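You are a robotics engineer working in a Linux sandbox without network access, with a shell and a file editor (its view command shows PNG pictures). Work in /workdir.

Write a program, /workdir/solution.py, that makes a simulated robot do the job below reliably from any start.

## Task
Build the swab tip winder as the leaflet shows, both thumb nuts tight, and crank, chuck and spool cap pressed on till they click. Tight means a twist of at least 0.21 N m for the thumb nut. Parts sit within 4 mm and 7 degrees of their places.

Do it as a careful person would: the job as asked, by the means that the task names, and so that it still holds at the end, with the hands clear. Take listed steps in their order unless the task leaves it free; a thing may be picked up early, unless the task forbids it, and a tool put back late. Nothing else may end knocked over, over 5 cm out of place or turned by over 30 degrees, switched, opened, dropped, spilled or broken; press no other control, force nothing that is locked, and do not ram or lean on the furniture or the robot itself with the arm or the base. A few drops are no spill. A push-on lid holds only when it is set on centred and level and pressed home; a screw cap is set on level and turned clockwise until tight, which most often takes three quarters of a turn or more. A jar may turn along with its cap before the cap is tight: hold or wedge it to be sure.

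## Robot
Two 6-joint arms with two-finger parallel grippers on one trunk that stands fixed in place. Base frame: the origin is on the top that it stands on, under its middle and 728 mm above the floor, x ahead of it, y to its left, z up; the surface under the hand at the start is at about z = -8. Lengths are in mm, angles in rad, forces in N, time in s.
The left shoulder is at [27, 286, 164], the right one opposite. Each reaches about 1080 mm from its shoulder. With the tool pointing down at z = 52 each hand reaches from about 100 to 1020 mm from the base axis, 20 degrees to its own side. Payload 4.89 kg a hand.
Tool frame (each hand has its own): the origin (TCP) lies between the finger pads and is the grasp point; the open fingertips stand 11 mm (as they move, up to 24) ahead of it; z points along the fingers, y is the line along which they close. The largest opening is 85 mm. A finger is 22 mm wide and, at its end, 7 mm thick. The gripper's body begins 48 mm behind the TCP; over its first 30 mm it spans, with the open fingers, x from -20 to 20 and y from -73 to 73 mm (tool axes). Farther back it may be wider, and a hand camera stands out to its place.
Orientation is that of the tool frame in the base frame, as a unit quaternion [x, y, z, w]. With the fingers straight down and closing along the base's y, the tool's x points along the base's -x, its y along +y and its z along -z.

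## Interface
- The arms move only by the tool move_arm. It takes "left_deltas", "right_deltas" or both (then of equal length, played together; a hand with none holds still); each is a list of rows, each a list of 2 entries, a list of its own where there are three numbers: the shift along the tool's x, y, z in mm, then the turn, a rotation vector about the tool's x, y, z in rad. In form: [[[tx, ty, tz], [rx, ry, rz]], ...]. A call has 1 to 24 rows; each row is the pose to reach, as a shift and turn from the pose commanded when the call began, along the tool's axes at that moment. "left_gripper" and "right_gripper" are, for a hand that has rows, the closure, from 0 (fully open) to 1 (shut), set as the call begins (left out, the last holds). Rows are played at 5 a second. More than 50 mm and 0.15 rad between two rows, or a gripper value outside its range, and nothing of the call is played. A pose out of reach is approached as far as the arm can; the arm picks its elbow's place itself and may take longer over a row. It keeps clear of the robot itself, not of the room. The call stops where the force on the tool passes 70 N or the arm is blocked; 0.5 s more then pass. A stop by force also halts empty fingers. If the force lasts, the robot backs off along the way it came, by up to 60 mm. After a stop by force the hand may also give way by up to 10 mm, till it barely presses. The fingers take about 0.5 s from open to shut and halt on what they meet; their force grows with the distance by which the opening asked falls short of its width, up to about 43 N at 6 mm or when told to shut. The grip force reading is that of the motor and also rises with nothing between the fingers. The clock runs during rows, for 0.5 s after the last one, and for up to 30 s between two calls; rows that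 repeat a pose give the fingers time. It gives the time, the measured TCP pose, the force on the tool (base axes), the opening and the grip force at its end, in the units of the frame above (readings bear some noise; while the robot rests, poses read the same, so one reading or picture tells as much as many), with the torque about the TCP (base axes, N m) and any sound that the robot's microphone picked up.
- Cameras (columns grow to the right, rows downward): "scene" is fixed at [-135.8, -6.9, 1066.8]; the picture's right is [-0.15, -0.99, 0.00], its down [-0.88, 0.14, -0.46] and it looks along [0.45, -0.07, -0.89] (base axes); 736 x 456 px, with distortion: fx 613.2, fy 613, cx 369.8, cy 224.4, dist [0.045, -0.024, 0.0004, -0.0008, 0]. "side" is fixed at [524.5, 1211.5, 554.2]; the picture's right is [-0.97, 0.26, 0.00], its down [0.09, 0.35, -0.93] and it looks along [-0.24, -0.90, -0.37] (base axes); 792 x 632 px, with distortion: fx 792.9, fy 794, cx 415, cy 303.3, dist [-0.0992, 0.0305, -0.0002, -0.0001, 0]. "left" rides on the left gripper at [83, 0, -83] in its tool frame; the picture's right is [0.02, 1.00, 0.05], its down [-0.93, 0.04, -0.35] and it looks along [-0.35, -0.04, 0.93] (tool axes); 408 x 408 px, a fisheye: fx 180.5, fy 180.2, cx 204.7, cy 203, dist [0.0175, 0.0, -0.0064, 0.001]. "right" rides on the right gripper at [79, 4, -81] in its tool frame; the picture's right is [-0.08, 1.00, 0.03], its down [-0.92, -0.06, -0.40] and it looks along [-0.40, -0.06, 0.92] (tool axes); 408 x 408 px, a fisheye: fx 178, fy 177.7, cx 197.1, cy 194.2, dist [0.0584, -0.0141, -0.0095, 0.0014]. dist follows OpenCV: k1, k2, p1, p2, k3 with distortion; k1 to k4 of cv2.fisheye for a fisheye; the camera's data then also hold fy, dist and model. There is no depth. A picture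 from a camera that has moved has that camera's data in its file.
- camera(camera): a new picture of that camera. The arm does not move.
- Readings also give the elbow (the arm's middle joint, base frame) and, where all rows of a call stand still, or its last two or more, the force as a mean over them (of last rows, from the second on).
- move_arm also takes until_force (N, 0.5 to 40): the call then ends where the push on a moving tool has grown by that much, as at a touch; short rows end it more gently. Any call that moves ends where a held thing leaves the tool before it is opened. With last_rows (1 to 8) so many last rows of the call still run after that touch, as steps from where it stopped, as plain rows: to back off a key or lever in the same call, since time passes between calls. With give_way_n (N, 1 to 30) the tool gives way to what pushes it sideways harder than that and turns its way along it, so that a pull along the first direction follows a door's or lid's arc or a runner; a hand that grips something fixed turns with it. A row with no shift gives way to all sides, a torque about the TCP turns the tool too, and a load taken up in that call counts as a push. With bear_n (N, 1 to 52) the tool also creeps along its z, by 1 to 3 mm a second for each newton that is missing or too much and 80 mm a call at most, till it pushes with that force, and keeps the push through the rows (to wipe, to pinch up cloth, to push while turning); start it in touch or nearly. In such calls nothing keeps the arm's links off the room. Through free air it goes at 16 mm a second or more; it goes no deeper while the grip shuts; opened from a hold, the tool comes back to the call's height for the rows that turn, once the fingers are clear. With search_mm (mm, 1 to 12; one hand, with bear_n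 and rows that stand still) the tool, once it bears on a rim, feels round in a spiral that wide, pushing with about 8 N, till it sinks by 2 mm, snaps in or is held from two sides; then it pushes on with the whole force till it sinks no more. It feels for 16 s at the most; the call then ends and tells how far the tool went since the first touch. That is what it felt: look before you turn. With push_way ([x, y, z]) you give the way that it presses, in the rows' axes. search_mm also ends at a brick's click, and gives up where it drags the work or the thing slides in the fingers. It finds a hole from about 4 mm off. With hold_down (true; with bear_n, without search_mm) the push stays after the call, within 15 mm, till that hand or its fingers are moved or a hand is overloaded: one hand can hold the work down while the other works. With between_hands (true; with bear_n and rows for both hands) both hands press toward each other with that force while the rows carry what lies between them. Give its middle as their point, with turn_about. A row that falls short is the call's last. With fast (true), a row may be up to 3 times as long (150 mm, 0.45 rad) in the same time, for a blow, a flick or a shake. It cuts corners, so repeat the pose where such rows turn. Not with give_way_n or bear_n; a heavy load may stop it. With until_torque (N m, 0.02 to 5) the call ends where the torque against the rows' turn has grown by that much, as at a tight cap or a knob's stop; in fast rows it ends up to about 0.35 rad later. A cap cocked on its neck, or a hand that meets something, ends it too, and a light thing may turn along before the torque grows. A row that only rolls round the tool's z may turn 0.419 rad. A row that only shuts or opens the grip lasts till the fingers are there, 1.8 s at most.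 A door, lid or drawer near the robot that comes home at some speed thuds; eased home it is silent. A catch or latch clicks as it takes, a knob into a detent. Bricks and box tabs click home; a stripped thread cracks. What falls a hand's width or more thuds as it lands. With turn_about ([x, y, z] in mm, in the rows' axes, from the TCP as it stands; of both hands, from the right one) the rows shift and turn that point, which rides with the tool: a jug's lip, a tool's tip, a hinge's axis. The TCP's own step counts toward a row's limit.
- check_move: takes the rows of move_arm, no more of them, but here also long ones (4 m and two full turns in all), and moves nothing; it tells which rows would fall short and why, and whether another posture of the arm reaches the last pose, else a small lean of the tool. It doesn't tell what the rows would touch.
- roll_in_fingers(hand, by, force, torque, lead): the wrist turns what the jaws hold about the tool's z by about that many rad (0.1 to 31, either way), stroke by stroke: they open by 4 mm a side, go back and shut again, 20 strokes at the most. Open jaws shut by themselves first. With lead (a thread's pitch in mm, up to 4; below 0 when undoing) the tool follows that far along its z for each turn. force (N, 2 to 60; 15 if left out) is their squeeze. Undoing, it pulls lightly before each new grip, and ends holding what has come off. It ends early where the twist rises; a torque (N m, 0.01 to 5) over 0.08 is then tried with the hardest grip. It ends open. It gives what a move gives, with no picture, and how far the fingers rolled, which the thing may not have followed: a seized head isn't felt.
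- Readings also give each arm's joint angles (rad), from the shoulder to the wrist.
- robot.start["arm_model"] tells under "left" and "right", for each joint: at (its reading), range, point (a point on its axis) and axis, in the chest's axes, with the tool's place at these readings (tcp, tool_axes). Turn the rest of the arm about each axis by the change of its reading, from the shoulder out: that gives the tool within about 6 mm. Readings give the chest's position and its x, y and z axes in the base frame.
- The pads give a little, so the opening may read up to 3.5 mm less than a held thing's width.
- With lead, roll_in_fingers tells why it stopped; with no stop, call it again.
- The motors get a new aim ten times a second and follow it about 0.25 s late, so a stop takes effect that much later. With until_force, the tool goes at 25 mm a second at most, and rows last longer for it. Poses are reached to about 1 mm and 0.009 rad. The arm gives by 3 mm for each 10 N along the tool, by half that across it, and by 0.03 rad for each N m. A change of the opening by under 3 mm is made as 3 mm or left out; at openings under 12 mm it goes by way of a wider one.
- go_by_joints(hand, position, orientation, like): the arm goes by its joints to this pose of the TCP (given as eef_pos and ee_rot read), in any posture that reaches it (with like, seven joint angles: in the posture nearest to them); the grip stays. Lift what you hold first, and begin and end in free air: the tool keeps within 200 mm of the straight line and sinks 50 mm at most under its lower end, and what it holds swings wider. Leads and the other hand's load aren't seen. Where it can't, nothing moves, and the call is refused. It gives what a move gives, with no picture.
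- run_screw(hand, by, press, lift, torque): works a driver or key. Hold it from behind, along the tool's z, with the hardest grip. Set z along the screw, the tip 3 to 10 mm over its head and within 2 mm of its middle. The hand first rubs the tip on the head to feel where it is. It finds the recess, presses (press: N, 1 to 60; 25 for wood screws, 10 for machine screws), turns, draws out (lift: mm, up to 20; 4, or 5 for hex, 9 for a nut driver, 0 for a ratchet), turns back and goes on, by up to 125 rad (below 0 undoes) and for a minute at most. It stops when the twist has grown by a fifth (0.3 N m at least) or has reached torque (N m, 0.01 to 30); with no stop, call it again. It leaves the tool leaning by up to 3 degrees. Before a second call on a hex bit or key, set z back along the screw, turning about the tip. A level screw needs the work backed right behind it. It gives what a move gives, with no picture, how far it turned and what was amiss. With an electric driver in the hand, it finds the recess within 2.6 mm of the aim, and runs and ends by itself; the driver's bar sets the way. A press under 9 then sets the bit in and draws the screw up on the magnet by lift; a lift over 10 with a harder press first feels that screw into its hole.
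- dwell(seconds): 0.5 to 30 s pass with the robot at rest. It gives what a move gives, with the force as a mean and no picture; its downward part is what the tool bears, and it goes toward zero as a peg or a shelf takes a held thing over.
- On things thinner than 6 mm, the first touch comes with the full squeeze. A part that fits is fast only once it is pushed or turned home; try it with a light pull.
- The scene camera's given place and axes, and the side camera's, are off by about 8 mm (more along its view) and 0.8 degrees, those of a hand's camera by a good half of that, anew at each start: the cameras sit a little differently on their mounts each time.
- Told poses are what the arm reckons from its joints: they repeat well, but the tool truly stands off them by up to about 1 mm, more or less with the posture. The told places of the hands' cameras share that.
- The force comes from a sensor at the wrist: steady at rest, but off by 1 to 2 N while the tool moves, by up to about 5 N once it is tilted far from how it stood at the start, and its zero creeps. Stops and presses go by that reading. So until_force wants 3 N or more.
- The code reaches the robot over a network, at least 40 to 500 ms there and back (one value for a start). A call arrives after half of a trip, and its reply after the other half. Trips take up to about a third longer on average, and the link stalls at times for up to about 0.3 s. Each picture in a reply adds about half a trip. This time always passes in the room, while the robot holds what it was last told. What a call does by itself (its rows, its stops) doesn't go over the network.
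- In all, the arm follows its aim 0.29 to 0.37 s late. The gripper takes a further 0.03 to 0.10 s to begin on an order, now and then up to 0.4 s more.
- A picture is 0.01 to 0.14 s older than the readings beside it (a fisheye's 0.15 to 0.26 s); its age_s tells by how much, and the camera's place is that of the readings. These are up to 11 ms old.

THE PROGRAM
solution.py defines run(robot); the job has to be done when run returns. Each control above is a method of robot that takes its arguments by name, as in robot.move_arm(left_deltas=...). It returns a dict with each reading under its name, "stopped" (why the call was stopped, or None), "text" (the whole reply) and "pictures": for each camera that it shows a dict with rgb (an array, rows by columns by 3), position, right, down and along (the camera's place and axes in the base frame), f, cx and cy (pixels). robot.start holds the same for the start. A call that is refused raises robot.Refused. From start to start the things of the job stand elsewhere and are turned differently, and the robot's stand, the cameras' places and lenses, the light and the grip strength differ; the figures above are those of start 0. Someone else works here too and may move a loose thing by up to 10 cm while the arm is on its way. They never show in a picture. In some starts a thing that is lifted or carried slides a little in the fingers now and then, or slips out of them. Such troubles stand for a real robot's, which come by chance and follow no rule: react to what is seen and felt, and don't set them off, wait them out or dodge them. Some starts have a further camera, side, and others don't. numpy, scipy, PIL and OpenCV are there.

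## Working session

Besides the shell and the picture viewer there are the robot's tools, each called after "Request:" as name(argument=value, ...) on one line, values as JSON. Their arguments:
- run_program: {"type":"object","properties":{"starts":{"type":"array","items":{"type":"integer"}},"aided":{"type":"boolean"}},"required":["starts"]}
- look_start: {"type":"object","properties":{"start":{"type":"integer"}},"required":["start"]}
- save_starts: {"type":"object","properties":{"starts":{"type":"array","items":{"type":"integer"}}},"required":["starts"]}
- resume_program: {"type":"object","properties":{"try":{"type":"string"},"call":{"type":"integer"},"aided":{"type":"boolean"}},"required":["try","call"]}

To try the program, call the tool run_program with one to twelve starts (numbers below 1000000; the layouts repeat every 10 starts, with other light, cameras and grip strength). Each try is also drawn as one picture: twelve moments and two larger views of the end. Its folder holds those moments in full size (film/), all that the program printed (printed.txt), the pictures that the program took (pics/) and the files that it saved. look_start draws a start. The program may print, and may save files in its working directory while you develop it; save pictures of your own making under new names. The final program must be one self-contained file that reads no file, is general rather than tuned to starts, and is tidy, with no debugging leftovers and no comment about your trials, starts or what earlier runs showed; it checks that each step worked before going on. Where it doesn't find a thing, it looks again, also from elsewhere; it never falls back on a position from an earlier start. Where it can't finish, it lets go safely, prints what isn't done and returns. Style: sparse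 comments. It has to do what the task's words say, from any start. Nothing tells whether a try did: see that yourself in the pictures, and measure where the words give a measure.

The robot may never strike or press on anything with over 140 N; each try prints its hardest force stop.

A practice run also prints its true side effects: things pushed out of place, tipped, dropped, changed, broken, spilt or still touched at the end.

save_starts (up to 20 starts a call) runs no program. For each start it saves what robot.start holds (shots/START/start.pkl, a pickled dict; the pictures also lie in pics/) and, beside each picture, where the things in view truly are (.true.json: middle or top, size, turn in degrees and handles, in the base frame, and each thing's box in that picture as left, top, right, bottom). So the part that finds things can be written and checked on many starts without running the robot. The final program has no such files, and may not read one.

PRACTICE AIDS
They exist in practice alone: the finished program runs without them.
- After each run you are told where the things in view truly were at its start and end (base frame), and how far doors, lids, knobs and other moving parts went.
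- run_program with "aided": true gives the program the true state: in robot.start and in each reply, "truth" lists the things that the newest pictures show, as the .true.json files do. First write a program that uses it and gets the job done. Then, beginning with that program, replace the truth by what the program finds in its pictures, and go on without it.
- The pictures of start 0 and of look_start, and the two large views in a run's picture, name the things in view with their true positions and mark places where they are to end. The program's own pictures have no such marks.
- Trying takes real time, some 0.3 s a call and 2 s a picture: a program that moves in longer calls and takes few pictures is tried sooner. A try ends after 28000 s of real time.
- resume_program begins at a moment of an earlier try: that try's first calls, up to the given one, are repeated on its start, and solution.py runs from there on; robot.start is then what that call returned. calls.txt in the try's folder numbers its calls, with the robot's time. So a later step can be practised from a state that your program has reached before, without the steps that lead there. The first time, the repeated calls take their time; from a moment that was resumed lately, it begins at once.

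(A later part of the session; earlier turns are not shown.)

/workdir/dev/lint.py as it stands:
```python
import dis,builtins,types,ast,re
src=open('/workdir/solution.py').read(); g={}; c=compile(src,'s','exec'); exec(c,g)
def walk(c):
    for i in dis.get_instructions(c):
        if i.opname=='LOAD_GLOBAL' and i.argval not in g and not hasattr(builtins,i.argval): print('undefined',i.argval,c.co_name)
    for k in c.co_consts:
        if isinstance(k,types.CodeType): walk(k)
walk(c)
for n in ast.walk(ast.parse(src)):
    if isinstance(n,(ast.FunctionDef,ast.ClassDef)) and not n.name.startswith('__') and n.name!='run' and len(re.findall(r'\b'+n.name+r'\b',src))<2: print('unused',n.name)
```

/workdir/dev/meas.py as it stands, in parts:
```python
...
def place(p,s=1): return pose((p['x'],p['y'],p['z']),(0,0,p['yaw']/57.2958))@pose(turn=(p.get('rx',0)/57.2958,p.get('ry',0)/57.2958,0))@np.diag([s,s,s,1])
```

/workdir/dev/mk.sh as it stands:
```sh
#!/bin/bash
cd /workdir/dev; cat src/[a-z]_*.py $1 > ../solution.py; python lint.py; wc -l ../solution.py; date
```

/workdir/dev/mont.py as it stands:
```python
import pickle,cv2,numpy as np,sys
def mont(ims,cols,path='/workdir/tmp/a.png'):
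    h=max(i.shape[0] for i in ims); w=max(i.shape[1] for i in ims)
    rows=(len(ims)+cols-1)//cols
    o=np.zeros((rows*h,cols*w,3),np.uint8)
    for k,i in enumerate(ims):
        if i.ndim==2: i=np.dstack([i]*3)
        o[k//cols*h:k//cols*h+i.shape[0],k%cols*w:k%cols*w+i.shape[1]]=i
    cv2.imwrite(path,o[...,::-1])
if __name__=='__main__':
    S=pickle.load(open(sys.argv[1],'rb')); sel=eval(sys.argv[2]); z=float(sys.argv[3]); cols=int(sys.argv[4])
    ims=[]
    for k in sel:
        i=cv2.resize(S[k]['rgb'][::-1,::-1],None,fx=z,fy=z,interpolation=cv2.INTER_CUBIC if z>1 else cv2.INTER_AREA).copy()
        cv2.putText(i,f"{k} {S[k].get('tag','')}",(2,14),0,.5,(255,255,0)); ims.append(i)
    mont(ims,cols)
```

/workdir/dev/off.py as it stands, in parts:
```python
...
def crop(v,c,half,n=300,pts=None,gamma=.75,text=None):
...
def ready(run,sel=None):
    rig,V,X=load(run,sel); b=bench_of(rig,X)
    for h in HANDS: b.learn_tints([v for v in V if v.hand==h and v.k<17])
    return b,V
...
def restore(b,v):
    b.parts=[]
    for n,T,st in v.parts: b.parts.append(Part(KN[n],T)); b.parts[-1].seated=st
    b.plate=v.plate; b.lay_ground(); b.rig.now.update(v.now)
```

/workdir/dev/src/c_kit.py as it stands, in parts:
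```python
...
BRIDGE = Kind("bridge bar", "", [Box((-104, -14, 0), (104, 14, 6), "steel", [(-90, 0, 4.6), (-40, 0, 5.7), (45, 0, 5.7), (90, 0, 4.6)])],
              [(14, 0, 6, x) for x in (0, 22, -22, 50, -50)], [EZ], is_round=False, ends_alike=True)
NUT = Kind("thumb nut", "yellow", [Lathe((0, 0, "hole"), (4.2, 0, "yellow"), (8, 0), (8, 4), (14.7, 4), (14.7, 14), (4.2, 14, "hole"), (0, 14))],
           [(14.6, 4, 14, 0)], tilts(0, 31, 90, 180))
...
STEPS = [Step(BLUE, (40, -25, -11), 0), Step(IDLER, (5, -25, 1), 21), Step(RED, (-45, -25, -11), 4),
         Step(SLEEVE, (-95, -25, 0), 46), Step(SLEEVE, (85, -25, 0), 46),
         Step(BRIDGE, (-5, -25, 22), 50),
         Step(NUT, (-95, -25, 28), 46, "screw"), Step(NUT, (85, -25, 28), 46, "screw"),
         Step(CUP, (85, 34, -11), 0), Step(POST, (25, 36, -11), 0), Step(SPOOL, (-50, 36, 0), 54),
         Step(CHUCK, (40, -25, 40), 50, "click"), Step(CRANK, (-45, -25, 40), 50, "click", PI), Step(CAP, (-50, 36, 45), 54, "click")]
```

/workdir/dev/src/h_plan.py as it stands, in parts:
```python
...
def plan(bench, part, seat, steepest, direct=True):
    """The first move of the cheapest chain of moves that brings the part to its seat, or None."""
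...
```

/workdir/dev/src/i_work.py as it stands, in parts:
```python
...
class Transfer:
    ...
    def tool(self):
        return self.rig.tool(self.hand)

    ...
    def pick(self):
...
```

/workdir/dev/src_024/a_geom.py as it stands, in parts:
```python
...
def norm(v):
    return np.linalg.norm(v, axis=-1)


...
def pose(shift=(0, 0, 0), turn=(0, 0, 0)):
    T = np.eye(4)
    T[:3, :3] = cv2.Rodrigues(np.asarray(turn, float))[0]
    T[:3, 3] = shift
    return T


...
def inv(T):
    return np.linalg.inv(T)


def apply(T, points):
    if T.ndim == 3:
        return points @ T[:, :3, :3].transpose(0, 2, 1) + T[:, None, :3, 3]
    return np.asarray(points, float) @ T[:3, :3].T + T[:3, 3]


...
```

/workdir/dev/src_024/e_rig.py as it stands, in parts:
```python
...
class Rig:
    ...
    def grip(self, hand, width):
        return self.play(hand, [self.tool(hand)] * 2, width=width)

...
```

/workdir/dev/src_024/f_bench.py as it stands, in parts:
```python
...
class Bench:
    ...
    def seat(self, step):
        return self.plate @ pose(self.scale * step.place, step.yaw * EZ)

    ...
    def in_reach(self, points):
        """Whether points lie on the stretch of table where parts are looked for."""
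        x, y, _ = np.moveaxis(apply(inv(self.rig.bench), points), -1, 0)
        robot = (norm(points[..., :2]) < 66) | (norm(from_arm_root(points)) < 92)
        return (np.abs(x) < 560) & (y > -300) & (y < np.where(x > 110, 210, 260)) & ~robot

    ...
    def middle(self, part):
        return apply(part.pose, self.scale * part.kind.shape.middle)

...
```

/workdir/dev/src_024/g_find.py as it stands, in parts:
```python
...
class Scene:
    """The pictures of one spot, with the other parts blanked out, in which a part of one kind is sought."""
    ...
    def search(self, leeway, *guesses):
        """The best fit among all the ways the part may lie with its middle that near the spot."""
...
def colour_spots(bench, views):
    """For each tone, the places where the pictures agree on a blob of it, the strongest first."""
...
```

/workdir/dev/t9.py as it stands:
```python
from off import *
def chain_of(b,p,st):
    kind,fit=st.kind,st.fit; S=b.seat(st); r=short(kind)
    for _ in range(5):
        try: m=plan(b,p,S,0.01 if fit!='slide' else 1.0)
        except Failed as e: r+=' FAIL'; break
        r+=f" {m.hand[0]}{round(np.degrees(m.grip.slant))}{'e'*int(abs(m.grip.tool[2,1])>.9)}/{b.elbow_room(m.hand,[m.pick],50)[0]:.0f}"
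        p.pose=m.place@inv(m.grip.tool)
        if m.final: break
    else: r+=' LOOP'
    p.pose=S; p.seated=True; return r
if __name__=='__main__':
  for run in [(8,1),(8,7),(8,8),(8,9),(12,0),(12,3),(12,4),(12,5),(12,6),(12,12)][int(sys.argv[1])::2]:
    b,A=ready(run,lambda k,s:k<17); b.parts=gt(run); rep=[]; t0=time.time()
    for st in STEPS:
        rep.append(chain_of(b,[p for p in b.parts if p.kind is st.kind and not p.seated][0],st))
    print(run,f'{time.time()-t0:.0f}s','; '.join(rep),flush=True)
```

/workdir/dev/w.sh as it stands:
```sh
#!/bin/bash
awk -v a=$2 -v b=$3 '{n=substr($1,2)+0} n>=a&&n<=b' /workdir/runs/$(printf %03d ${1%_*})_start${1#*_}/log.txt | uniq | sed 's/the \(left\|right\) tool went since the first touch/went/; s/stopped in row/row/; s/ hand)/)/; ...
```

```bash
cd /workdir/dev; export OMP_NUM_THREADS=1 OPENBLAS_NUM_THREADS=1; cat > k6.py <<'E'
from off import *
for run,k,kind,step,at in (((23,50),103,BRIDGE,5,(320,317.2,6.1)),((23,65),134,NUT,6,(159.4,-5.1,9.3)),((23,65),140,NUT,6,(159,-4.9,7.4)),((23,65),142,NUT,6,(160,-4.7,7.6))):
    b,V=ready(run,lambda j,s:j<17 or j==k+1); restore(b,V[-1]); seat=b.seat(STEPS[step])
    p=min([p for p in b.parts if p.kind is kind and not p.seated],key=lambda p:norm(p.pose[:3,3]-seat[:3,3]))
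    p.pose=pose(at-b.middle(p))@p.pose
    t=time.time(); m=plan(b,p,seat,1.0 if kind is not NUT else 0)
    print(run,b.middle(p),m and (m.hand,m.final,m.grip.slant,m.grip.tool[:3,3],m.grip.central,m.pick[:3,2],m.place[:3,3]),round(time.time()-t,1))
E
python k6.py & python t9.py 0 | cut -c1-330; wait
```

```text
(23, 50) [320.  317.2   6.1] ('right', np.True_, 0, array([21.  ,  0.  , 24.99]), True, array([ 0.,  0., -1.]), array([222.26,  36.11,  69.32])) 13.8
(23, 65) [159.4  -5.1   9.3] ('left', np.False_, 0, array([ 7.  ,  0.  , 32.68]), False, array([ 0.21,  0.19, -0.96]), array([333.14, 119.74,  32.9 ])) 7.4
(23, 65) [159.   -4.9   7.4] ('left', np.False_, 0, array([ 7.  ,  0.  , 27.68]), False, array([ 0.,  0., -1.]), array([333.14, 119.74,  27.9 ])) 6.8
(23, 65) [160.   -4.7   7.6] ('left', np.False_, 0, array([ 7.  ,  0.  , 27.68]), False, array([ 0.,  0., -1.]), array([333.14, 119.74,  27.9 ])) 7.6
(8, 1) 114s blue r0/38; idler l0/47; red l75/15 r0/34; sleeve r0/51; sleeve r0/14; bar r0/38; nut l0/15; nut l0/54; cup l0/38; post l0/51; spool r0/29; chuck l90/34 r35/28 r0/50; crank l90/51 r41/24 l0/38; cap r0/41
(8, 8) 97s blue r0/38; idler l0/47; red l10/18; sleeve r10/17; sleeve r10/28; bar r0/40; nut l35/14 l0/48; nut r10/11 r0/48; cup l0/32; post r0/35; spool r0/21; chuck r48/16 r0/48; crank r75/47 r48/49 r0/32; cap l0/55
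(12, 0) 58s blue r10/26; idler l0/48; red l0/47; sleeve l0/19; sleeve r0/19; bar r0/57; nut l0/50; nut l0/18; cup l0/38; post l0/52; spool r0/47; chuck l41/38 l0/48; crank l41/53 l0/47; cap l0/49
(12, 4) 76s blue r0/32; idler l0/47; red r0/52; sleeve l0/36; sleeve l0/19; bar l0/42; nut l0/38; nut l0/32; cup l0/49; post l0/52; spool l0/42; chuck l41/39 l0/47; crank l90e/38 r41/52 l0/36; cap r0/24
(12, 6) 104s blue r0/38; idler l0/47; red r75/16 r0/28; sleeve r0/50; sleeve r0/37; bar r0/52; nut l0/53; nut l0/51; cup l0/34; post r0/42; spool r0/47; chuck l55/19 r0/47; crank l90/31 l41/40 r0/47; cap l20/39 r0/47
```

```bash
cd /workdir/dev; cat chaos_tail.py; cat dbg.py chaos_tail.py > chaos.py; ./mk.sh chaos.py; df -h /workdir | tail -1; free -m | head -2
```

```text
_travel = Rig.travel; _dropped = set(); _log0 = log
def log(*a, show=False): _log0(*a, show=show and any(w in str(a) for w in ('70 N', 'blocked', 'draw_out', 'REGAIN', 'crack')))
def _chaos(self, hand, goal, relief, load=(), width=None):
    R = _G.setdefault('R', np.random.default_rng(int(time.time() * 1e3) % 100000)); key = _G.get('done', 0)
    if len(load) and key not in _dropped and R.random() < 0.8:
        cargo = sparse(np.concatenate([hand_points(round(self.width(hand))), load]), 9)
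        for rows in self.ways(hand, goal, relief, cargo, (30, 55, 80, 105, 135, 170)):
            n = int(R.integers(1, len(rows) if R.random() < 0.6 else min(8, len(rows)))); n = min(n, 19)
            if not self.reachable(hand, rows[:n + 3]): continue
            _dropped.add(key)
            if n > 1: self.play(hand, rows[:n - 1])
            self.play(hand, rows[n - 1:n + 2], width=min(85, self.width(hand) + 8)); self.grip(hand, 0)
            log('  CHAOS', n, len(rows), self.tool(hand)[:3, 3])
            raise Failed('chaos drop')
    return _travel(self, hand, goal, relief, load, width)
Rig.travel = _chaos
1970 ../solution.py
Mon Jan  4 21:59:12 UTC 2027
/dev/vda        252G   11G   71G  14% /
               total        used        free      shared  buff/cache   available
Mem:            3984         414        3303          13         518        3570
```

Request:
run_program(starts=[70,71,72,73,74,75,77,78,79], aided=true)

```text
start 70: the program ran to its end; ended at 2896 s after 1571 calls; force stops 0; side effects: none; picture: runs/026_start70/film.png
truly, at the start (base frame, mm): large red wheel middle [342.0, 198.0, 32.0], turned -13.0 degrees; yellow idler wheel middle [349.0, 20.0, 11.0], turned -39.0 degrees; small blue wheel middle [144.0, 310.0, 21.0], turned 9.0 degrees; spacer sleeve middle [424.0, 249.0, 14.0], turned 37.0 degrees; spacer sleeve middle [265.0, 440.0, 2.0], turned -149.0 degrees; bridge bar middle [328.0, 369.0, 17.0], turned 165.0 degrees; cotton spool middle [347.0, -175.0, 23.0], turned -160.0 degrees; guide post middle [255.0, -272.0, 41.0], turned 11.0 degrees; wetting cup middle [147.0, -168.0, 20.0], turned -99.0 degrees; thumb nut middle [216.0, -167.0, 10.0], turned 61.0 degrees; thumb nut middle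 [390.0, -82.0, 10.0], turned -112.0 degrees; hand crank middle [319.0, -334.0, 9.0], turned -125.0 degrees; brass chuck middle [132.0, -241.0, 12.0], turned -6.0 degrees; orange spool cap middle [140.0, -115.0, 10.0], turned 69.0 degrees; tip winder leaflet middle [492.0, -374.0, 124.0], turned -96.0 degrees; small orange t-shirt middle [592.0, 37.0, 23.0], its own corners (two of the hem, then the upper outer ends) [[513.0, 39.0, -7.0], [586.0, 41.0, -7.0], [630.0, -67.0, -7.0], [546.0, 118.0, -7.0]], the middle of its top edge [673.0, 4.0, -3.0], 21% lying open
truly, at the end (base frame, mm): large red wheel middle [227.0, 95.0, 43.0], turned 132.0 degrees; yellow idler wheel middle [222.0, 48.0, 32.0], turned 87.0 degrees; small blue wheel middle [218.0, 15.0, 43.0], turned -15.0 degrees; spacer sleeve middle [232.0, 143.0, 35.0], turned 67.0 degrees; spacer sleeve middle [213.0, -28.0, 35.0], turned -46.0 degrees; bridge bar middle [223.0, 58.0, 48.0], turned -96.0 degrees; cotton spool middle [285.0, 94.0, 44.0], turned 53.0 degrees; guide post middle [278.0, 23.0, 48.0], turned -37.0 degrees; wetting cup middle [270.0, -34.0, 30.0], turned 79.0 degrees; thumb nut middle [214.0, -28.0, 57.0], turned 111.0 degrees; thumb nut middle [232.0, 143.0, 57.0], turned -160.0 degrees; hand crank middle [229.0, 110.0, 81.0], turned -97.0 degrees; brass chuck middle [218.0, 15.0, 76.0], turned 95.0 degrees; orange spool cap middle [285.0, 94.0, 73.0], turned 65.0 degrees
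done 14 sim 2895 wall 4007 cpu 265 MB 346

start 71: the program ran to its end; ended at 3366 s after 1768 calls; force stops 0; side effects: none; picture: runs/026_start71/film.png
truly, at the start (base frame, mm): large red wheel middle [49.0, 139.0, 11.0], turned 142.0 degrees; yellow idler wheel middle [199.0, 115.0, 12.0], turned -15.0 degrees; small blue wheel middle [133.0, 214.0, 36.0], turned 154.0 degrees; spacer sleeve middle [296.0, 239.0, 15.0], turned 20.0 degrees; spacer sleeve middle [189.0, 353.0, 3.0], turned 36.0 degrees; bridge bar middle [208.0, 295.0, 18.0], turned -172.0 degrees; cotton spool middle [409.0, -332.0, 24.0], turned -137.0 degrees; guide post middle [304.0, -333.0, 41.0], turned -98.0 degrees; wetting cup middle [216.0, -243.0, 21.0], turned -26.0 degrees; thumb nut middle [103.0, -277.0, 0.0], turned -109.0 degrees; thumb nut middle [278.0, -300.0, 11.0], turned -55.0 degrees; hand crank middle [281.0, -210.0, 13.0], turned 82.0 degrees; brass chuck middle [201.0, -301.0, 13.0], turned 139.0 degrees; orange spool cap middle [366.0, -152.0, 11.0], turned 164.0 degrees; small orange t-shirt middle [549.0, 49.0, 25.0], its own corners (two of the hem, then the upper outer ends) [[472.0, 30.0, -5.0], [541.0, 51.0, -6.0], [612.0, -41.0, -6.0], [483.0, 115.0, -6.0]], the middle of its top edge [635.0, 39.0, -2.0], 21% lying open; tip winder leaflet middle [564.0, -319.0, 126.0], turned -79.0 degrees
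truly, at the end (base frame, mm): large red wheel middle [183.0, 9.0, 43.0], turned -26.0 degrees; yellow idler wheel middle [191.0, -37.0, 32.0], turned -21.0 degrees; small blue wheel middle [196.0, -69.0, 43.0], turned 72.0 degrees; spacer sleeve middle [176.0, 56.0, 35.0], turned 112.0 degrees; spacer sleeve middle [203.0, -111.0, 35.0], turned 52.0 degrees; bridge bar middle [189.0, -28.0, 48.0], turned -81.0 degrees; cotton spool middle [239.0, 23.0, 45.0], turned 39.0 degrees; guide post middle [250.0, -47.0, 49.0], turned -107.0 degrees; wetting cup middle [257.0, -103.0, 31.0], turned 8.0 degrees; thumb nut middle [176.0, 56.0, 58.0], turned -180.0 degrees; thumb nut middle [202.0, -111.0, 58.0], turned 159.0 degrees; hand crank middle [181.0, 23.0, 81.0], turned -81.0 degrees; brass chuck middle [196.0, -69.0, 76.0], turned -72.0 degrees; orange spool cap middle [239.0, 23.0, 73.0], turned 88.0 degrees; tip winder leaflet middle [564.0, -319.0, 126.0], turned -79.0 degrees
#212 t=340   draw_out blue at [131.4  95.9  15.2] tilt 90 TRUE d=[12.6 -7.9  0.8] tilt 93 [shot 49]
#328 t=585   draw_out blue at [119.8  97.5  14.1] tilt 106 TRUE d=[14.2 -2.5  0.9] tilt 106 [shot 72]
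done 14 sim 3366 wall 4583 cpu 516 MB 327

start 72: the program ran to its end; ended at 2095 s after 1093 calls; force stops 0; side effects: none; picture: runs/026_start72/film.png
truly, at the start (base frame, mm): large red wheel middle [113.0, 85.0, 19.0], turned 133.0 degrees; yellow idler wheel middle [299.0, 145.0, 9.0], turned -27.0 degrees; small blue wheel middle [188.0, 205.0, 30.0], turned 20.0 degrees; spacer sleeve middle [212.0, 331.0, 1.0], turned 170.0 degrees; spacer sleeve middle [101.0, 227.0, 12.0], turned 19.0 degrees; bridge bar middle [226.0, 269.0, 16.0], turned -165.0 degrees; cotton spool middle [445.0, -192.0, 21.0], turned 99.0 degrees; guide post middle [377.0, -342.0, 38.0], turned -76.0 degrees; wetting cup middle [229.0, -240.0, 18.0], turned -108.0 degrees; thumb nut middle [313.0, -310.0, 8.0], turned 125.0 degrees; thumb nut middle [456.0, -293.0, 8.0], turned 170.0 degrees; hand crank middle [293.0, -200.0, 10.0], turned 25.0 degrees; brass chuck middle [209.0, -339.0, -1.0], turned -47.0 degrees; orange spool cap middle [273.0, -399.0, 9.0], turned 75.0 degrees; small orange t-shirt middle [586.0, 59.0, 22.0], its own corners (two of the hem, then the upper outer ends) [[511.0, 33.0, -8.0], [579.0, 60.0, -8.0], [658.0, -25.0, -9.0], [515.0, 119.0, -9.0]], the middle of its top edge [674.0, 56.0, -5.0], 21% lying open; tip winder leaflet middle [657.0, -333.0, 123.0], turned -74.0 degrees
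truly, at the end (base frame, mm): large red wheel middle [229.0, -13.0, 40.0], turned 14.0 degrees; yellow idler wheel middle [239.0, -59.0, 29.0], turned -73.0 degrees; small blue wheel middle [247.0, -90.0, 40.0], turned -80.0 degrees; spacer sleeve middle [255.0, -131.0, 32.0], turned -39.0 degrees; spacer sleeve middle [218.0, 32.0, 32.0], turned -63.0 degrees; bridge bar middle [237.0, -50.0, 45.0], turned -78.0 degrees; cotton spool middle [284.0, 4.0, 42.0], turned 36.0 degrees; guide post middle [299.0, -64.0, 46.0], turned 43.0 degrees; wetting cup middle [309.0, -119.0, 28.0], turned -101.0 degrees; thumb nut middle [218.0, 32.0, 55.0], turned 26.0 degrees; thumb nut middle [256.0, -131.0, 55.0], turned 85.0 degrees; hand crank middle [226.0, 1.0, 77.0], turned -77.0 degrees; brass chuck middle [247.0, -90.0, 72.0], turned 67.0 degrees; orange spool cap middle [283.0, 4.0, 70.0], turned -29.0 degrees; shelf tray leaflet middle [569.0, 111.0, 963.0], turned -76.0 degrees; tip winder leaflet middle [657.0, -333.0, 123.0], turned -74.0 degrees
done 14 sim 2095 wall 3117 cpu 200 MB 334

start 73: the program ran to its end; ended at 3196 s after 1370 calls; force stops 0; side effects: none; picture: runs/026_start73/film.png
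truly, at the start (base frame, mm): large red wheel middle [226.0, 159.0, 33.0], turned -35.0 degrees; yellow idler wheel middle [278.0, 18.0, 11.0], turned -179.0 degrees; small blue wheel middle [1.0, 127.0, 22.0], turned 14.0 degrees; spacer sleeve middle [124.0, 297.0, 3.0], turned 126.0 degrees; spacer sleeve middle [167.0, 307.0, 3.0], turned -127.0 degrees; bridge bar middle [149.0, 245.0, 18.0], turned -164.0 degrees; cotton spool middle [397.0, -228.0, 24.0], turned 165.0 degrees; guide post middle [308.0, -383.0, 42.0], turned -87.0 degrees; wetting cup middle [116.0, -302.0, 10.0], turned 53.0 degrees; thumb nut middle [196.0, -277.0, 11.0], turned -86.0 degrees; thumb nut middle [364.0, -369.0, 11.0], turned 61.0 degrees; hand crank middle [253.0, -297.0, 13.0], turned 110.0 degrees; brass chuck middle [176.0, -372.0, 12.0], turned -163.0 degrees; orange spool cap middle [184.0, -434.0, 11.0], turned -31.0 degrees; small orange t-shirt middle [513.0, 28.0, 24.0], its own corners (two of the hem, then the upper outer ends) [[438.0, 2.0, -6.0], [505.0, 29.0, -6.0], [585.0, -56.0, -7.0], [441.0, 87.0, -7.0]], the middle of its top edge [600.0, 26.0, -3.0], 21% lying open; cream assembly board middle [229.0, -77.0, 5.0], turned -75.0 degrees
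truly, at the end (base frame, mm): large red wheel middle [152.0, -47.0, 44.0], turned -170.0 degrees; yellow idler wheel middle [163.0, -94.0, 32.0], turned 23.0 degrees; small blue wheel middle [171.0, -126.0, 44.0], turned -22.0 degrees; spacer sleeve middle [141.0, -1.0, 35.0], turned -105.0 degrees; spacer sleeve middle [180.0, -168.0, 35.0], turned -14.0 degrees; bridge bar middle [161.0, -84.0, 49.0], turned -77.0 degrees; cotton spool middle [207.0, -28.0, 45.0], turned 86.0 degrees; guide post middle [223.0, -99.0, 49.0], turned -133.0 degrees; wetting cup middle [236.0, -154.0, 31.0], turned -91.0 degrees; thumb nut middle [141.0, -1.0, 58.0], turned -168.0 degrees; thumb nut middle [180.0, -168.0, 58.0], turned 83.0 degrees; hand crank middle [149.0, -33.0, 82.0], turned -78.0 degrees; brass chuck middle [171.0, -126.0, 76.0], turned 51.0 degrees; orange spool cap middle [207.0, -29.0, 74.0], turned 179.0 degrees; tip winder leaflet middle [589.0, -353.0, 125.0], turned -73.0 degrees
done 14 sim 3196 wall 4139 cpu 258 MB 322

start 74: the program ran to its end; ended at 2576 s after 1306 calls; force stops 0; side effects: none; picture: runs/026_start74/film.png
truly, at the start (base frame, mm): large red wheel middle [259.0, 233.0, 36.0], turned -167.0 degrees; yellow idler wheel middle [404.0, 225.0, 11.0], turned 64.0 degrees; small blue wheel middle [174.0, 245.0, 21.0], turned -118.0 degrees; spacer sleeve middle [366.0, 422.0, 3.0], turned -160.0 degrees; spacer sleeve middle [329.0, 447.0, 3.0], turned 17.0 degrees; bridge bar middle [366.0, 360.0, 18.0], turned -7.0 degrees; cotton spool middle [307.0, -374.0, 12.0], turned -9.0 degrees; guide post middle [237.0, -274.0, 41.0], turned 14.0 degrees; wetting cup middle [193.0, -112.0, 21.0], turned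 27.0 degrees; thumb nut middle [91.0, -171.0, -1.0], turned -104.0 degrees; thumb nut middle [330.0, -306.0, 10.0], turned 173.0 degrees; hand crank middle [241.0, -210.0, 14.0], turned -136.0 degrees; brass chuck middle [101.0, -100.0, 1.0], turned -45.0 degrees; orange spool cap middle [366.0, -177.0, 11.0], turned 76.0 degrees; tip winder leaflet middle [487.0, -380.0, 125.0], turned -100.0 degrees; small orange t-shirt middle [602.0, 3.0, 24.0], its own corners (two of the hem, then the upper outer ends) [[523.0, 13.0, -6.0], [596.0, 7.0, -6.0], [630.0, -104.0, -7.0], [564.0, 88.0, -7.0]], the middle of its top edge [679.0, -37.0, -3.0], 21% lying open
truly, at the end (base frame, mm): large red wheel middle [243.0, 95.0, 43.0], turned 122.0 degrees; yellow idler wheel middle [234.0, 48.0, 32.0], turned -146.0 degrees; small blue wheel middle [228.0, 15.0, 43.0], turned 92.0 degrees; spacer sleeve middle [252.0, 142.0, 35.0], turned -134.0 degrees; spacer sleeve middle [219.0, -27.0, 35.0], turned -76.0 degrees; bridge bar middle [236.0, 58.0, 48.0], turned -101.0 degrees; cotton spool middle [301.0, 88.0, 45.0], turned -144.0 degrees; guide post middle [287.0, 18.0, 49.0], turned -154.0 degrees; wetting cup middle [274.0, -38.0, 30.0], turned -121.0 degrees; thumb nut middle [252.0, 142.0, 58.0], turned 42.0 degrees; thumb nut middle [219.0, -27.0, 58.0], turned 147.0 degrees; hand crank middle [246.0, 109.0, 81.0], turned -102.0 degrees; brass chuck middle [228.0, 15.0, 76.0], turned 56.0 degrees; orange spool cap middle [301.0, 88.0, 74.0], turned -6.0 degrees
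#920 t=1850   draw_out chuck at [ 202.9 -248.5   12.4] tilt 90 TRUE d=[14.1 -2.5 -0.4] tilt 90 [shot 192]
#945 t=1906   draw_out chuck at [ 204.  -238.2   12.2] tilt 90 TRUE d=[12.  -7.8 -0.2] tilt 90 [shot 196]
done 14 sim 2576 wall 3701 cpu 245 MB 332

start 75: the program ran to its end; ended at 2371 s after 1304 calls; force stops 0; side effects: none; picture: runs/026_start75/film.png
truly, at the start (base frame, mm): large red wheel middle [175.0, 103.0, 32.0], turned 156.0 degrees; yellow idler wheel middle [350.0, -41.0, 9.0], turned 74.0 degrees; small blue wheel middle [75.0, 60.0, 19.0], turned 92.0 degrees; spacer sleeve middle [242.0, 344.0, 0.0], turned -16.0 degrees; spacer sleeve middle [78.0, 212.0, 0.0], turned -39.0 degrees; bridge bar middle [225.0, 259.0, 15.0], turned -166.0 degrees; cotton spool middle [427.0, -232.0, 21.0], turned 170.0 degrees; guide post middle [347.0, -360.0, 38.0], turned -79.0 degrees; wetting cup middle [184.0, -335.0, 7.0], turned -24.0 degrees; thumb nut middle [284.0, -330.0, 8.0], turned 105.0 degrees; thumb nut middle [136.0, -232.0, -3.0], turned 163.0 degrees; hand crank middle [197.0, -434.0, -1.0], turned -34.0 degrees; brass chuck middle [272.0, -282.0, 10.0], turned -167.0 degrees; orange spool cap middle [414.0, -141.0, 8.0], turned 45.0 degrees; tip winder leaflet middle [631.0, -397.0, 123.0], turned -80.0 degrees; small orange t-shirt middle [577.0, 29.0, 22.0], its own corners (two of the hem, then the upper outer ends) [[500.0, 7.0, -8.0], [569.0, 31.0, -8.0], [644.0, -59.0, -9.0], [508.0, 93.0, -9.0]], the middle of its top edge [664.0, 22.0, -5.0], 21% lying open
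truly, at the end (base frame, mm): large red wheel middle [213.0, -26.0, 40.0], turned 66.0 degrees; yellow idler wheel middle [223.0, -72.0, 29.0], turned 179.0 degrees; small blue wheel middle [229.0, -103.0, 40.0], turned -58.0 degrees; spacer sleeve middle [238.0, -145.0, 32.0], turned -126.0 degrees; spacer sleeve middle [205.0, 19.0, 32.0], turned -107.0 degrees; bridge bar middle [221.0, -62.0, 45.0], turned -79.0 degrees; cotton spool middle [268.0, -10.0, 41.0], turned 70.0 degrees; guide post middle [282.0, -79.0, 45.0], turned -73.0 degrees; wetting cup middle [291.0, -133.0, 27.0], turned -28.0 degrees; thumb nut middle [237.0, -144.0, 54.0], turned -83.0 degrees; thumb nut middle [204.0, 19.0, 54.0], turned -115.0 degrees; hand crank middle [211.0, -13.0, 77.0], turned -79.0 degrees; brass chuck middle [229.0, -103.0, 72.0], turned -15.0 degrees; orange spool cap middle [268.0, -10.0, 70.0], turned 2.0 degrees; tip winder leaflet middle [631.0, -397.0, 123.0], turned -80.0 degrees
#1050 t=1955   draw_out crank at [ 158.1 -497.8    1.5] tilt 88 TRUE d=[-15.1  -4.2  -2.5] tilt 91 [shot 217]
done 14 sim 2371 wall 3349 cpu 326 MB 425

start 77: the program ran to its end; ended at 2751 s after 1335 calls; force stops 0; side effects: none; picture: runs/026_start77/film.png
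truly, at the start (base frame, mm): large red wheel middle [130.0, 141.0, 35.0], turned 102.0 degrees; yellow idler wheel middle [264.0, 160.0, 10.0], turned 11.0 degrees; small blue wheel middle [110.0, 216.0, 35.0], turned 47.0 degrees; spacer sleeve middle [272.0, 223.0, 13.0], turned 4.0 degrees; spacer sleeve middle [155.0, 220.0, 13.0], turned -66.0 degrees; bridge bar middle [183.0, 307.0, 17.0], turned -162.0 degrees; cotton spool middle [252.0, -428.0, 19.0], turned -162.0 degrees; guide post middle [323.0, -314.0, 38.0], turned -117.0 degrees; wetting cup middle [125.0, -276.0, 8.0], turned -113.0 degrees; thumb nut middle [221.0, -355.0, 9.0], turned 163.0 degrees; thumb nut middle [426.0, -248.0, 9.0], turned -137.0 degrees; hand crank middle [387.0, -315.0, 12.0], turned 148.0 degrees; brass chuck middle [247.0, -247.0, 11.0], turned -170.0 degrees; orange spool cap middle [97.0, -188.0, -2.0], turned 153.0 degrees; small orange t-shirt middle [538.0, 63.0, 23.0], its own corners (two of the hem, then the upper outer ends) [[462.0, 41.0, -8.0], [530.0, 65.0, -8.0], [605.0, -24.0, -8.0], [469.0, 126.0, -8.0]], the middle of its top edge [625.0, 57.0, -4.0], 21% lying open; tip winder leaflet middle [599.0, -334.0, 124.0], turned -75.0 degrees
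truly, at the end (base frame, mm): large red wheel middle [171.0, 6.0, 43.0], turned 97.0 degrees; yellow idler wheel middle [181.0, -42.0, 32.0], turned -88.0 degrees; small blue wheel middle [188.0, -75.0, 43.0], turned 48.0 degrees; spacer sleeve middle [197.0, -117.0, 35.0], turned 76.0 degrees; spacer sleeve middle [160.0, 54.0, 35.0], turned -131.0 degrees; bridge bar middle [179.0, -31.0, 48.0], turned -78.0 degrees; cotton spool middle [228.0, 23.0, 44.0], turned -39.0 degrees; guide post middle [243.0, -48.0, 49.0], turned -102.0 degrees; wetting cup middle [252.0, -106.0, 30.0], turned -37.0 degrees; thumb nut middle [197.0, -117.0, 58.0], turned -28.0 degrees; thumb nut middle [161.0, 54.0, 58.0], turned -110.0 degrees; hand crank middle [168.0, 21.0, 82.0], turned -78.0 degrees; brass chuck middle [188.0, -75.0, 76.0], turned 150.0 degrees; orange spool cap middle [228.0, 23.0, 74.0], turned 114.0 degrees; shelf tray leaflet middle [522.0, 116.0, 964.0], turned -78.0 degrees; tip winder leaflet middle [599.0, -334.0, 124.0], turned -75.0 degrees
done 14 sim 2751 wall 3714 cpu 261 MB 333

start 78: the program ran to its end; ended at 1917 s after 1002 calls; force stops 0; side effects: none; picture: runs/026_start78/film.png
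truly, at the start (base frame, mm): large red wheel middle [94.0, 125.0, 27.0], turned -76.0 degrees; yellow idler wheel middle [238.0, 140.0, 16.0], turned -139.0 degrees; small blue wheel middle [104.0, 198.0, 38.0], turned 104.0 degrees; spacer sleeve middle [174.0, 336.0, 7.0], turned -162.0 degrees; spacer sleeve middle [105.0, 298.0, 19.0], turned -9.0 degrees; bridge bar middle [221.0, 282.0, 23.0], turned -160.0 degrees; cotton spool middle [396.0, -191.0, 28.0], turned 111.0 degrees; guide post middle [312.0, -374.0, 47.0], turned 8.0 degrees; wetting cup middle [135.0, -271.0, 14.0], turned 158.0 degrees; thumb nut middle [154.0, -332.0, 5.0], turned -104.0 degrees; thumb nut middle [452.0, -398.0, 15.0], turned -18.0 degrees; hand crank middle [365.0, -473.0, 5.0], turned -130.0 degrees; brass chuck middle [262.0, -377.0, 17.0], turned 176.0 degrees; orange spool cap middle [314.0, -318.0, 15.0], turned 25.0 degrees; tip winder leaflet middle [600.0, -386.0, 129.0], turned -83.0 degrees; small orange t-shirt middle [560.0, 19.0, 28.0], its own corners (two of the hem, then the upper outer ends) [[482.0, 1.0, -2.0], [553.0, 21.0, -3.0], [622.0, -72.0, -3.0], [495.0, 86.0, -3.0]], the middle of its top edge [646.0, 7.0, 1.0], 21% lying open
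truly, at the end (base frame, mm): large red wheel middle [191.0, -14.0, 49.0], turned 136.0 degrees; yellow idler wheel middle [198.0, -63.0, 37.0], turned -55.0 degrees; small blue wheel middle [203.0, -97.0, 49.0], turned -147.0 degrees; spacer sleeve middle [209.0, -141.0, 40.0], turned 89.0 degrees; spacer sleeve middle [184.0, 34.0, 40.0], turned -2.0 degrees; bridge bar middle [196.0, -53.0, 54.0], turned -82.0 degrees; cotton spool middle [396.0, -191.0, 28.0], turned 111.0 degrees; guide post middle [312.0, -374.0, 47.0], turned 8.0 degrees; wetting cup middle [135.0, -271.0, 14.0], turned 158.0 degrees; thumb nut middle [184.0, 34.0, 64.0], turned -146.0 degrees; thumb nut middle [463.0, -189.0, 3.0], turned 170.0 degrees; hand crank middle [365.0, -473.0, 5.0], turned -130.0 degrees; brass chuck middle [262.0, -377.0, 17.0], turned 176.0 degrees; orange spool cap middle [314.0, -318.0, 15.0], turned 25.0 degrees; tip winder leaflet middle [600.0, -386.0, 129.0], turned -83.0 degrees
Stopped: the thumb nut was not found. Not fitted: thumb nut, wetting cup, guide post, cotton spool, brass chuck, hand crank, orange spool cap.
done 7 sim 1917 wall 2431 cpu 196 MB 349

start 79: the program ran to its end; ended at 2678 s after 1443 calls; force stops 0; side effects: none; picture: runs/026_start79/film.png
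truly, at the start (base frame, mm): large red wheel middle [161.0, 121.0, 37.0], turned 82.0 degrees; yellow idler wheel middle [124.0, 26.0, 10.0], turned 15.0 degrees; small blue wheel middle [138.0, 196.0, 37.0], turned -176.0 degrees; spacer sleeve middle [166.0, 345.0, 1.0], turned 6.0 degrees; spacer sleeve middle [249.0, 336.0, 15.0], turned 146.0 degrees; bridge bar middle [205.0, 282.0, 19.0], turned -161.0 degrees; cotton spool middle [459.0, -207.0, 25.0], turned -68.0 degrees; guide post middle [365.0, -354.0, 43.0], turned -76.0 degrees; wetting cup middle [281.0, -352.0, 22.0], turned -84.0 degrees; thumb nut middle [164.0, -312.0, 0.0], turned -47.0 degrees; thumb nut middle [427.0, -384.0, 12.0], turned -135.0 degrees; hand crank middle [478.0, -346.0, 14.0], turned -109.0 degrees; brass chuck middle [229.0, -357.0, 13.0], turned -175.0 degrees; orange spool cap middle [226.0, -424.0, 0.0], turned -17.0 degrees; tip winder leaflet middle [649.0, -358.0, 126.0], turned -74.0 degrees; small orange t-shirt middle [572.0, 60.0, 25.0], its own corners (two of the hem, then the upper outer ends) [[497.0, 34.0, -5.0], [565.0, 61.0, -6.0], [644.0, -24.0, -6.0], [501.0, 120.0, -6.0]], the middle of its top edge [660.0, 57.0, -2.0], 21% lying open
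truly, at the end (base frame, mm): large red wheel middle [209.0, -11.0, 45.0], turned 174.0 degrees; yellow idler wheel middle [220.0, -59.0, 34.0], turned 151.0 degrees; small blue wheel middle [228.0, -91.0, 45.0], turned -100.0 degrees; spacer sleeve middle [239.0, -134.0, 37.0], turned 45.0 degrees; spacer sleeve middle [197.0, 37.0, 37.0], turned -9.0 degrees; bridge bar middle [218.0, -48.0, 50.0], turned -76.0 degrees; cotton spool middle [266.0, 8.0, 47.0], turned -110.0 degrees; guide post middle [282.0, -63.0, 51.0], turned 13.0 degrees; wetting cup middle [295.0, -121.0, 32.0], turned 22.0 degrees; thumb nut middle [197.0, 36.0, 60.0], turned -101.0 degrees; thumb nut middle [239.0, -134.0, 60.0], turned 38.0 degrees; hand crank middle [206.0, 3.0, 84.0], turned -77.0 degrees; brass chuck middle [228.0, -91.0, 79.0], turned -61.0 degrees; orange spool cap middle [265.0, 8.0, 76.0], turned 8.0 degrees; tip winder leaflet middle [649.0, -358.0, 126.0], turned -74.0 degrees
#1041 t=1956   draw_out chuck at [ 212.4 -381.4    1.9] tilt 90 TRUE d=[  2.6 -14.6   0.1] tilt 90 [shot 209]
#1250 t=2341   draw_out crank at [251.6 -31.7  47.4] tilt 88 TRUE d=[-14.6   2.7  -0.4] tilt 89 [shot 246]
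done 14 sim 2678 wall 3924 cpu 394 MB 435
```

```bash
cd /workdir/dev; ./mk.sh >/dev/null; grep -n "CHAOS" ../runs/026_start78/log.txt | tail -1; ./w.sh 26_78 690 1010 150 | tail -40
```

```text
155:#672 t=1410   CHAOS 11 22 [377.4 -59.5 200.5]
#697 t=1447 hunt nut at [156.1 123.5 14.3] tilt 180 TRUE d=[ 27.9 -89.5 49.7] tilt 0 [shot 146] 0.41
#715 t=1484 LOSE nut [380.7 -62.1 17.3] nut inspect
#715 t=1484 inspect 0 0.26 nut at [156.1 123.5 14.3] tilt 180 TRUE d=[ 27.9 -89.5 49.7] tilt 0 [shot 150]
#731 t=1508 hunt nut at [148.9 192.9 22. ] tilt 180 TRUE d=[ 35.1 -158.9 42. ] tilt 0 [shot 154] 0.55
#749 t=1543 LOSE nut [380.7 -62.1 17.3] nut inspect
#749 t=1543 inspect 0 0.30 nut at [148.9 192.9 22. ] tilt 180 TRUE d=[ 35.1 -158.9 42. ] tilt 0 [shot 158]
#799 t=1612 survey 14
#799 t=1612 hunt nut NONE 0.00
#850 t=1690 survey 13
#850 t=1690 hunt nut NONE 0.00
#897 t=1756 survey 13
#897 t=1756 hunt nut NONE 0.00
#942 t=1817 survey 13
#942 t=1817 hunt nut NONE 0.00
#998 t=1901 survey 14
#998 t=1901 hunt nut NONE 0.00
#998 t=1901 FAILED in locate : the thumb nut was not found
#998 t=1901 FAILED in travel : no clear way for the left hand
```

```bash
cd /workdir/dev; cat src/d_view.py
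```

```text
# ---------------------------------------------------------------- pictures

def hand_blocks(width):
    """Corners of the convex blocks that make up the gripper, in the tool frame."""
    tip, y = tip_reach(width), width / 2
    outlines = [(11.0, [(y, tip), (y + 7.5, tip), (y + 14, tip - 38), (y, tip - 38)]),
                (14.0, [(y + 1, tip - 37), (y + 16, tip - 37), (y + 32, tip - 49), (y + 30, tip - 57), (y + 3, tip - 51)]),
                (20.0, [(y + 1, tip - 43), (y + 30, tip - 54), (min(74, y + 54), -74), (66, -95), (8, -85)])]
    blocks = [[(sx * x, sy * a, b) for a, b in outline for sx in (-1, 1)] for x, outline in outlines for sy in (-1, 1)]
    palm = list(itertools.product((-20, 20), (-38, 38), [-60])) + list(itertools.product((-38, 38), (-42, 42), [-72, -140]))
    return [np.array(b, float) for b in blocks + [palm]]


def wire(corners, count):
    a, b = np.triu_indices(len(corners), 1)
    return np.linspace(corners[a], corners[b], count).reshape(-1, 3)


class Mount:
    """Where a hand camera is told to sit on the tool, and the measured correction to that."""

    def __init__(self, told):
        self.told, self.count, self.fix = told, 1, np.eye(4)

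    def note(self, told):
        self.count += 1
        change = inv(self.told) @ told
        self.told = self.told @ pose(change[:3, 3] / self.count, rotvec(change) / self.count)


def camera_frame(picture):
    return frame(picture["position"], picture["right"], picture["along"])


# Middle and half range of each hue against the board, in the plane of log(red / green) and log(yellow / blue).
HUES = {"yellow": (1.45, 0.42), "orange": (0.91, 0.42), "red": (0.42, 0.48), "pink": (0.03, 0.55), "purple": (-0.9, 0.42),
        "blue": (-1.95, 0.42)}
TONES = [*HUES, "black"]
PALE = 0.125


def chroma(image):
    r, g, b = np.moveaxis(2 * np.log(image + 1e-3), -1, 0)
    return r - g + 1j * ((r + g) / 2 - b)


def blur(image, sigma):
    return cv2.GaussianBlur(image.astype(np.float32), (0, 0), sigma)


class View:
    """One picture of a hand's fisheye camera."""

    def __init__(self, picture, hand, mount, width):
        self.hand, self.mount, self.rgb = hand, mount, np.ascontiguousarray(picture["rgb"], np.uint8)
        self.told = camera_frame(picture)
        self.tool = self.told @ inv(mount.told)
        self.focal = np.array([picture["f"], picture.get("fy", picture["f"])])
        self.centre = np.array([picture["cx"], picture["cy"]])
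        self.dist = picture["dist"]
        self.image = 22 * np.sqrt(blur(self.rgb, 0.7) + 12)
        rows, columns = self.rgb.shape[:2]
        self.free = np.zeros((rows, columns), np.float32)
        cv2.circle(self.free, tuple(int(c) for c in self.centre), min(rows, columns) // 2 - 5, 1, -1)
        self.free[[0, 1, 2, -3, -2, -1]] = self.free[:, [0, 1, 2, -3, -2, -1]] = 0
        for block in hand_blocks(width):
            self.cover(apply(self.tool, wire(block, 5)))

    @property
    def frame(self):
        return self.told @ self.mount.fix

    @property
    def eye(self):
        return self.frame[:3, 3]

    def project(self, points, nudge=np.eye(4)):
        P = apply(inv(self.frame @ nudge), points)
        r = np.hypot(P[..., 0], P[..., 1]) + 1e-9
        off = np.minimum(np.arctan2(r, P[..., 2]), 1.45)
        bent = off * np.polyval([*self.dist[3::-1], 1], off * off)
        return P[..., :2] * (bent / r)[..., None] * self.focal + self.centre

    def cover(self, points):
        """Marks the picture as hidden behind a convex body."""
        outline = cv2.convexHull(self.project(points).round().astype(np.int32))
        cv2.fillConvexPoly(self.free, outline, 0)
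        cv2.polylines(self.free, [outline], True, 0, 5)

    @cached_property
    def tones(self):
        """How much each pixel looks like each of the kit's colours, from 0 (not at all) to 200."""
        tint, table = chroma(self.image) - self.mount.board, self.mount.table - self.mount.board
        on_board = cv2.fillPoly(np.zeros(tint.shape, np.uint8), [self.project(self.mount.rim).round().astype(np.int32)], 1)
        background = table * np.clip((tint / table).real, -0.1 / abs(table), np.where(on_board, min(1.1, 0.2 / abs(table)), 1.1))
        vivid = (np.abs(tint - background) - PALE) / 0.08
        layers = [np.minimum(vivid, (half - np.abs(np.angle(tint) - hue)) / 0.1) for hue, half in HUES.values()]
        light = self.image.max(2) ** 2
        around = (blur(light * self.free, 28) + 1) / (blur(self.free, 28) + 1e-4)
        glare = (self.rgb[..., 0] > 245) & (light > 1.4 * around)
        layers = [np.where(glare, np.maximum(layer, -0.2), layer) for layer in layers]
        layers.append(np.minimum((np.log(around / light) - 0.6) / 0.25, 1 - vivid))
        return (100 * np.clip(np.dstack(layers) + 1, 0, 2)).astype(np.uint8)

    def without(self, points):
        """The same picture with these points of other things blanked out."""
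        twin, marks = copy.copy(self), np.ones_like(self.free)
        columns, rows = np.clip(self.project(points).round().astype(int), 0, np.subtract(marks.shape[::-1], 1)).T
        marks[rows, columns] = 0
        twin.tones, twin.free = self.tones, self.free * cv2.erode(marks, np.ones((5, 5)))
        return twin


def sample(image, pixels, how=cv2.INTER_LINEAR):
    count = pixels.size // 2
    rows = np.zeros((count // 64 + 1, 64, 2), np.float32)
    rows.reshape(-1, 2)[:count] = pixels.reshape(-1, 2)
    return cv2.remap(image, rows, None, how).reshape(len(rows) * 64, -1)[:count].reshape(pixels.shape[:-1] + image.shape[2:])


def match_edges(view, points, tangents, reach):
    """Looks across each projected edge point for the colour step; gives pixels, normals, offsets and weights."""
    pixels = view.project(points)
    along = unit(view.project(points + 0.3 * tangents) - pixels)
    across = np.column_stack([-along[:, 1], along[:, 0]])
    steps = np.arange(-reach - 1, reach + 1.01, 0.25)
    profile = sample(view.image, pixels[:, None] + steps[:, None] * across[:, None], cv2.INTER_CUBIC)
    slope, steps = norm(profile[:, 6:] - profile[:, :-6]), steps[4:-4]
    before, at, after = slope[:, :-2], slope[:, 1:-1], slope[:, 2:]
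    score = (at > before) * (at >= after) * at * np.exp(-0.5 * (steps / reach) ** 2)
    best = np.arange(len(points)), score.argmax(1)
    bend = np.maximum(2 * at[best] - before[best] - after[best], 1e-3)
    offset = steps[best[1]] + 0.125 * np.clip((after[best] - before[best]) / bend, -1, 1)
    free = sample(view.free, pixels) > 0.99
    return pixels, across, offset, np.clip((score[best] - 4) / 22, 0, 1) * free, free


def scaled(T, scale):
    return T @ np.diag([scale, scale, scale, 1])


def fit_edges(views, shape, T, scale, slack, reaches=(5, 3.5, 2.5, 2, 1.5), mount=None, axes=np.eye(3)):
    """Refines a pose by its edges; slack gives the leeway of shift, turn (both along axes) and relative size.

    With a mount, the camera's place on the tool is refined too. Returns pose, scale and the share of edges found.
    """
    slack = np.array([*slack] + ([5, 5, 5, 0.015, 0.015, 0.015] if mount else []))
    used = np.flatnonzero(slack)
    total, share = np.zeros(len(used)), 0.0

    def stepped(x):
        step = np.zeros(13)
        step[used] = x * slack[used]
        middle, size = apply(T, scale * shape.middle), scale * (1 + step[6])
        moved = pose(axes @ step[:3]) @ turned(T, axes @ step[3:6], middle) @ pose((scale - size) * shape.middle)
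        return moved, size, pose(step[7:10], step[10:])

    for reach in reaches:
        rows, wanted = [], 1e-9
        trials = [stepped(1e-3 * e) for e in np.eye(len(used))]
        for view in views:
            points, tangents, trust = shape.edges(apply(inv(scaled(T, scale)), view.eye))
            pixels, across, offset, weight, free = match_edges(view, apply(T, scale * points), tangents @ T[:3, :3].T, reach)
            slopes = [1e3 * np.sum((view.project(apply(M, s * points), nudge) - pixels) * across, 1) for M, s, nudge in trials]
            rows.append(np.column_stack([offset, weight * trust, *slopes]))
            wanted += trust @ free
        rows = np.concatenate(rows)
        offset, weight, J = rows[:, 0], rows[:, 1], rows[:, 2:]
        x = np.zeros(len(used))
        for width in np.geomspace(reach, max(reach / 3.5, 0.6), 6):
            w = weight / (1 + ((offset - J @ x) / width) ** 2) ** 2
            x = np.linalg.solve(J.T @ (J * w[:, None]) + np.eye(len(x)), J.T @ (w * offset) - total)
        total += x
        T, scale, nudge = stepped(x)
        if mount:
            mount.fix = mount.fix @ nudge
        share = weight @ np.exp(-0.5 * ((offset - J @ x) / 0.7) ** 2) / wanted
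    return T, scale, share
```

```bash
cd /workdir/dev; export OMP_NUM_THREADS=1 OPENBLAS_NUM_THREADS=1; cat > k7.py <<'E'
from off import *
b,V=ready((26,78),lambda k,s:k<17 or 159<=k<173); restore(b,V[-1]); V=[v for v in V if v.k>100]
c=np.array([463,-189,3.]); print(apply(inv(b.rig.bench),c),b.in_reach(c),b.scale)
W=sorted(V,key=lambda v:norm(v.eye-c))[:6]
mont([crop(v,c,70,300,text=str(v.k)) for v in W],3)
print(colour_spots(b,V)['yellow'][:12])
print(Scene(b,V,NUT,c).search(24)[1:])
E
python k7.py; grep -n "no clear way" ../runs/026_start*/log.txt | cut -c1-150 | head -20
```

```text
[166.31 219.85 -25.89] False 0.9818565549750531
[[ 262.  -376.    17.5]
 [ 466.     8.    17.5]
 [ 182.    32.    53.5]
 [ 458.    56.    29.5]
 [ 150.   204.    17.5]
 [ 166.   124.    17.5]
 [ 450.  -196.    17.5]
 [ 182.   -68.    41.5]
 [ 154.   264.    17.5]
 [ 290.   280.     5.5]
 [ 254.   -28.    89.5]
 [ 178.  -128.    89.5]]
(np.float64(271.76297458302054), np.float64(0.7552666210203762))
../runs/026_start78/log.txt:174:#998 t=1901   FAILED in travel : no clear way for the left hand
```

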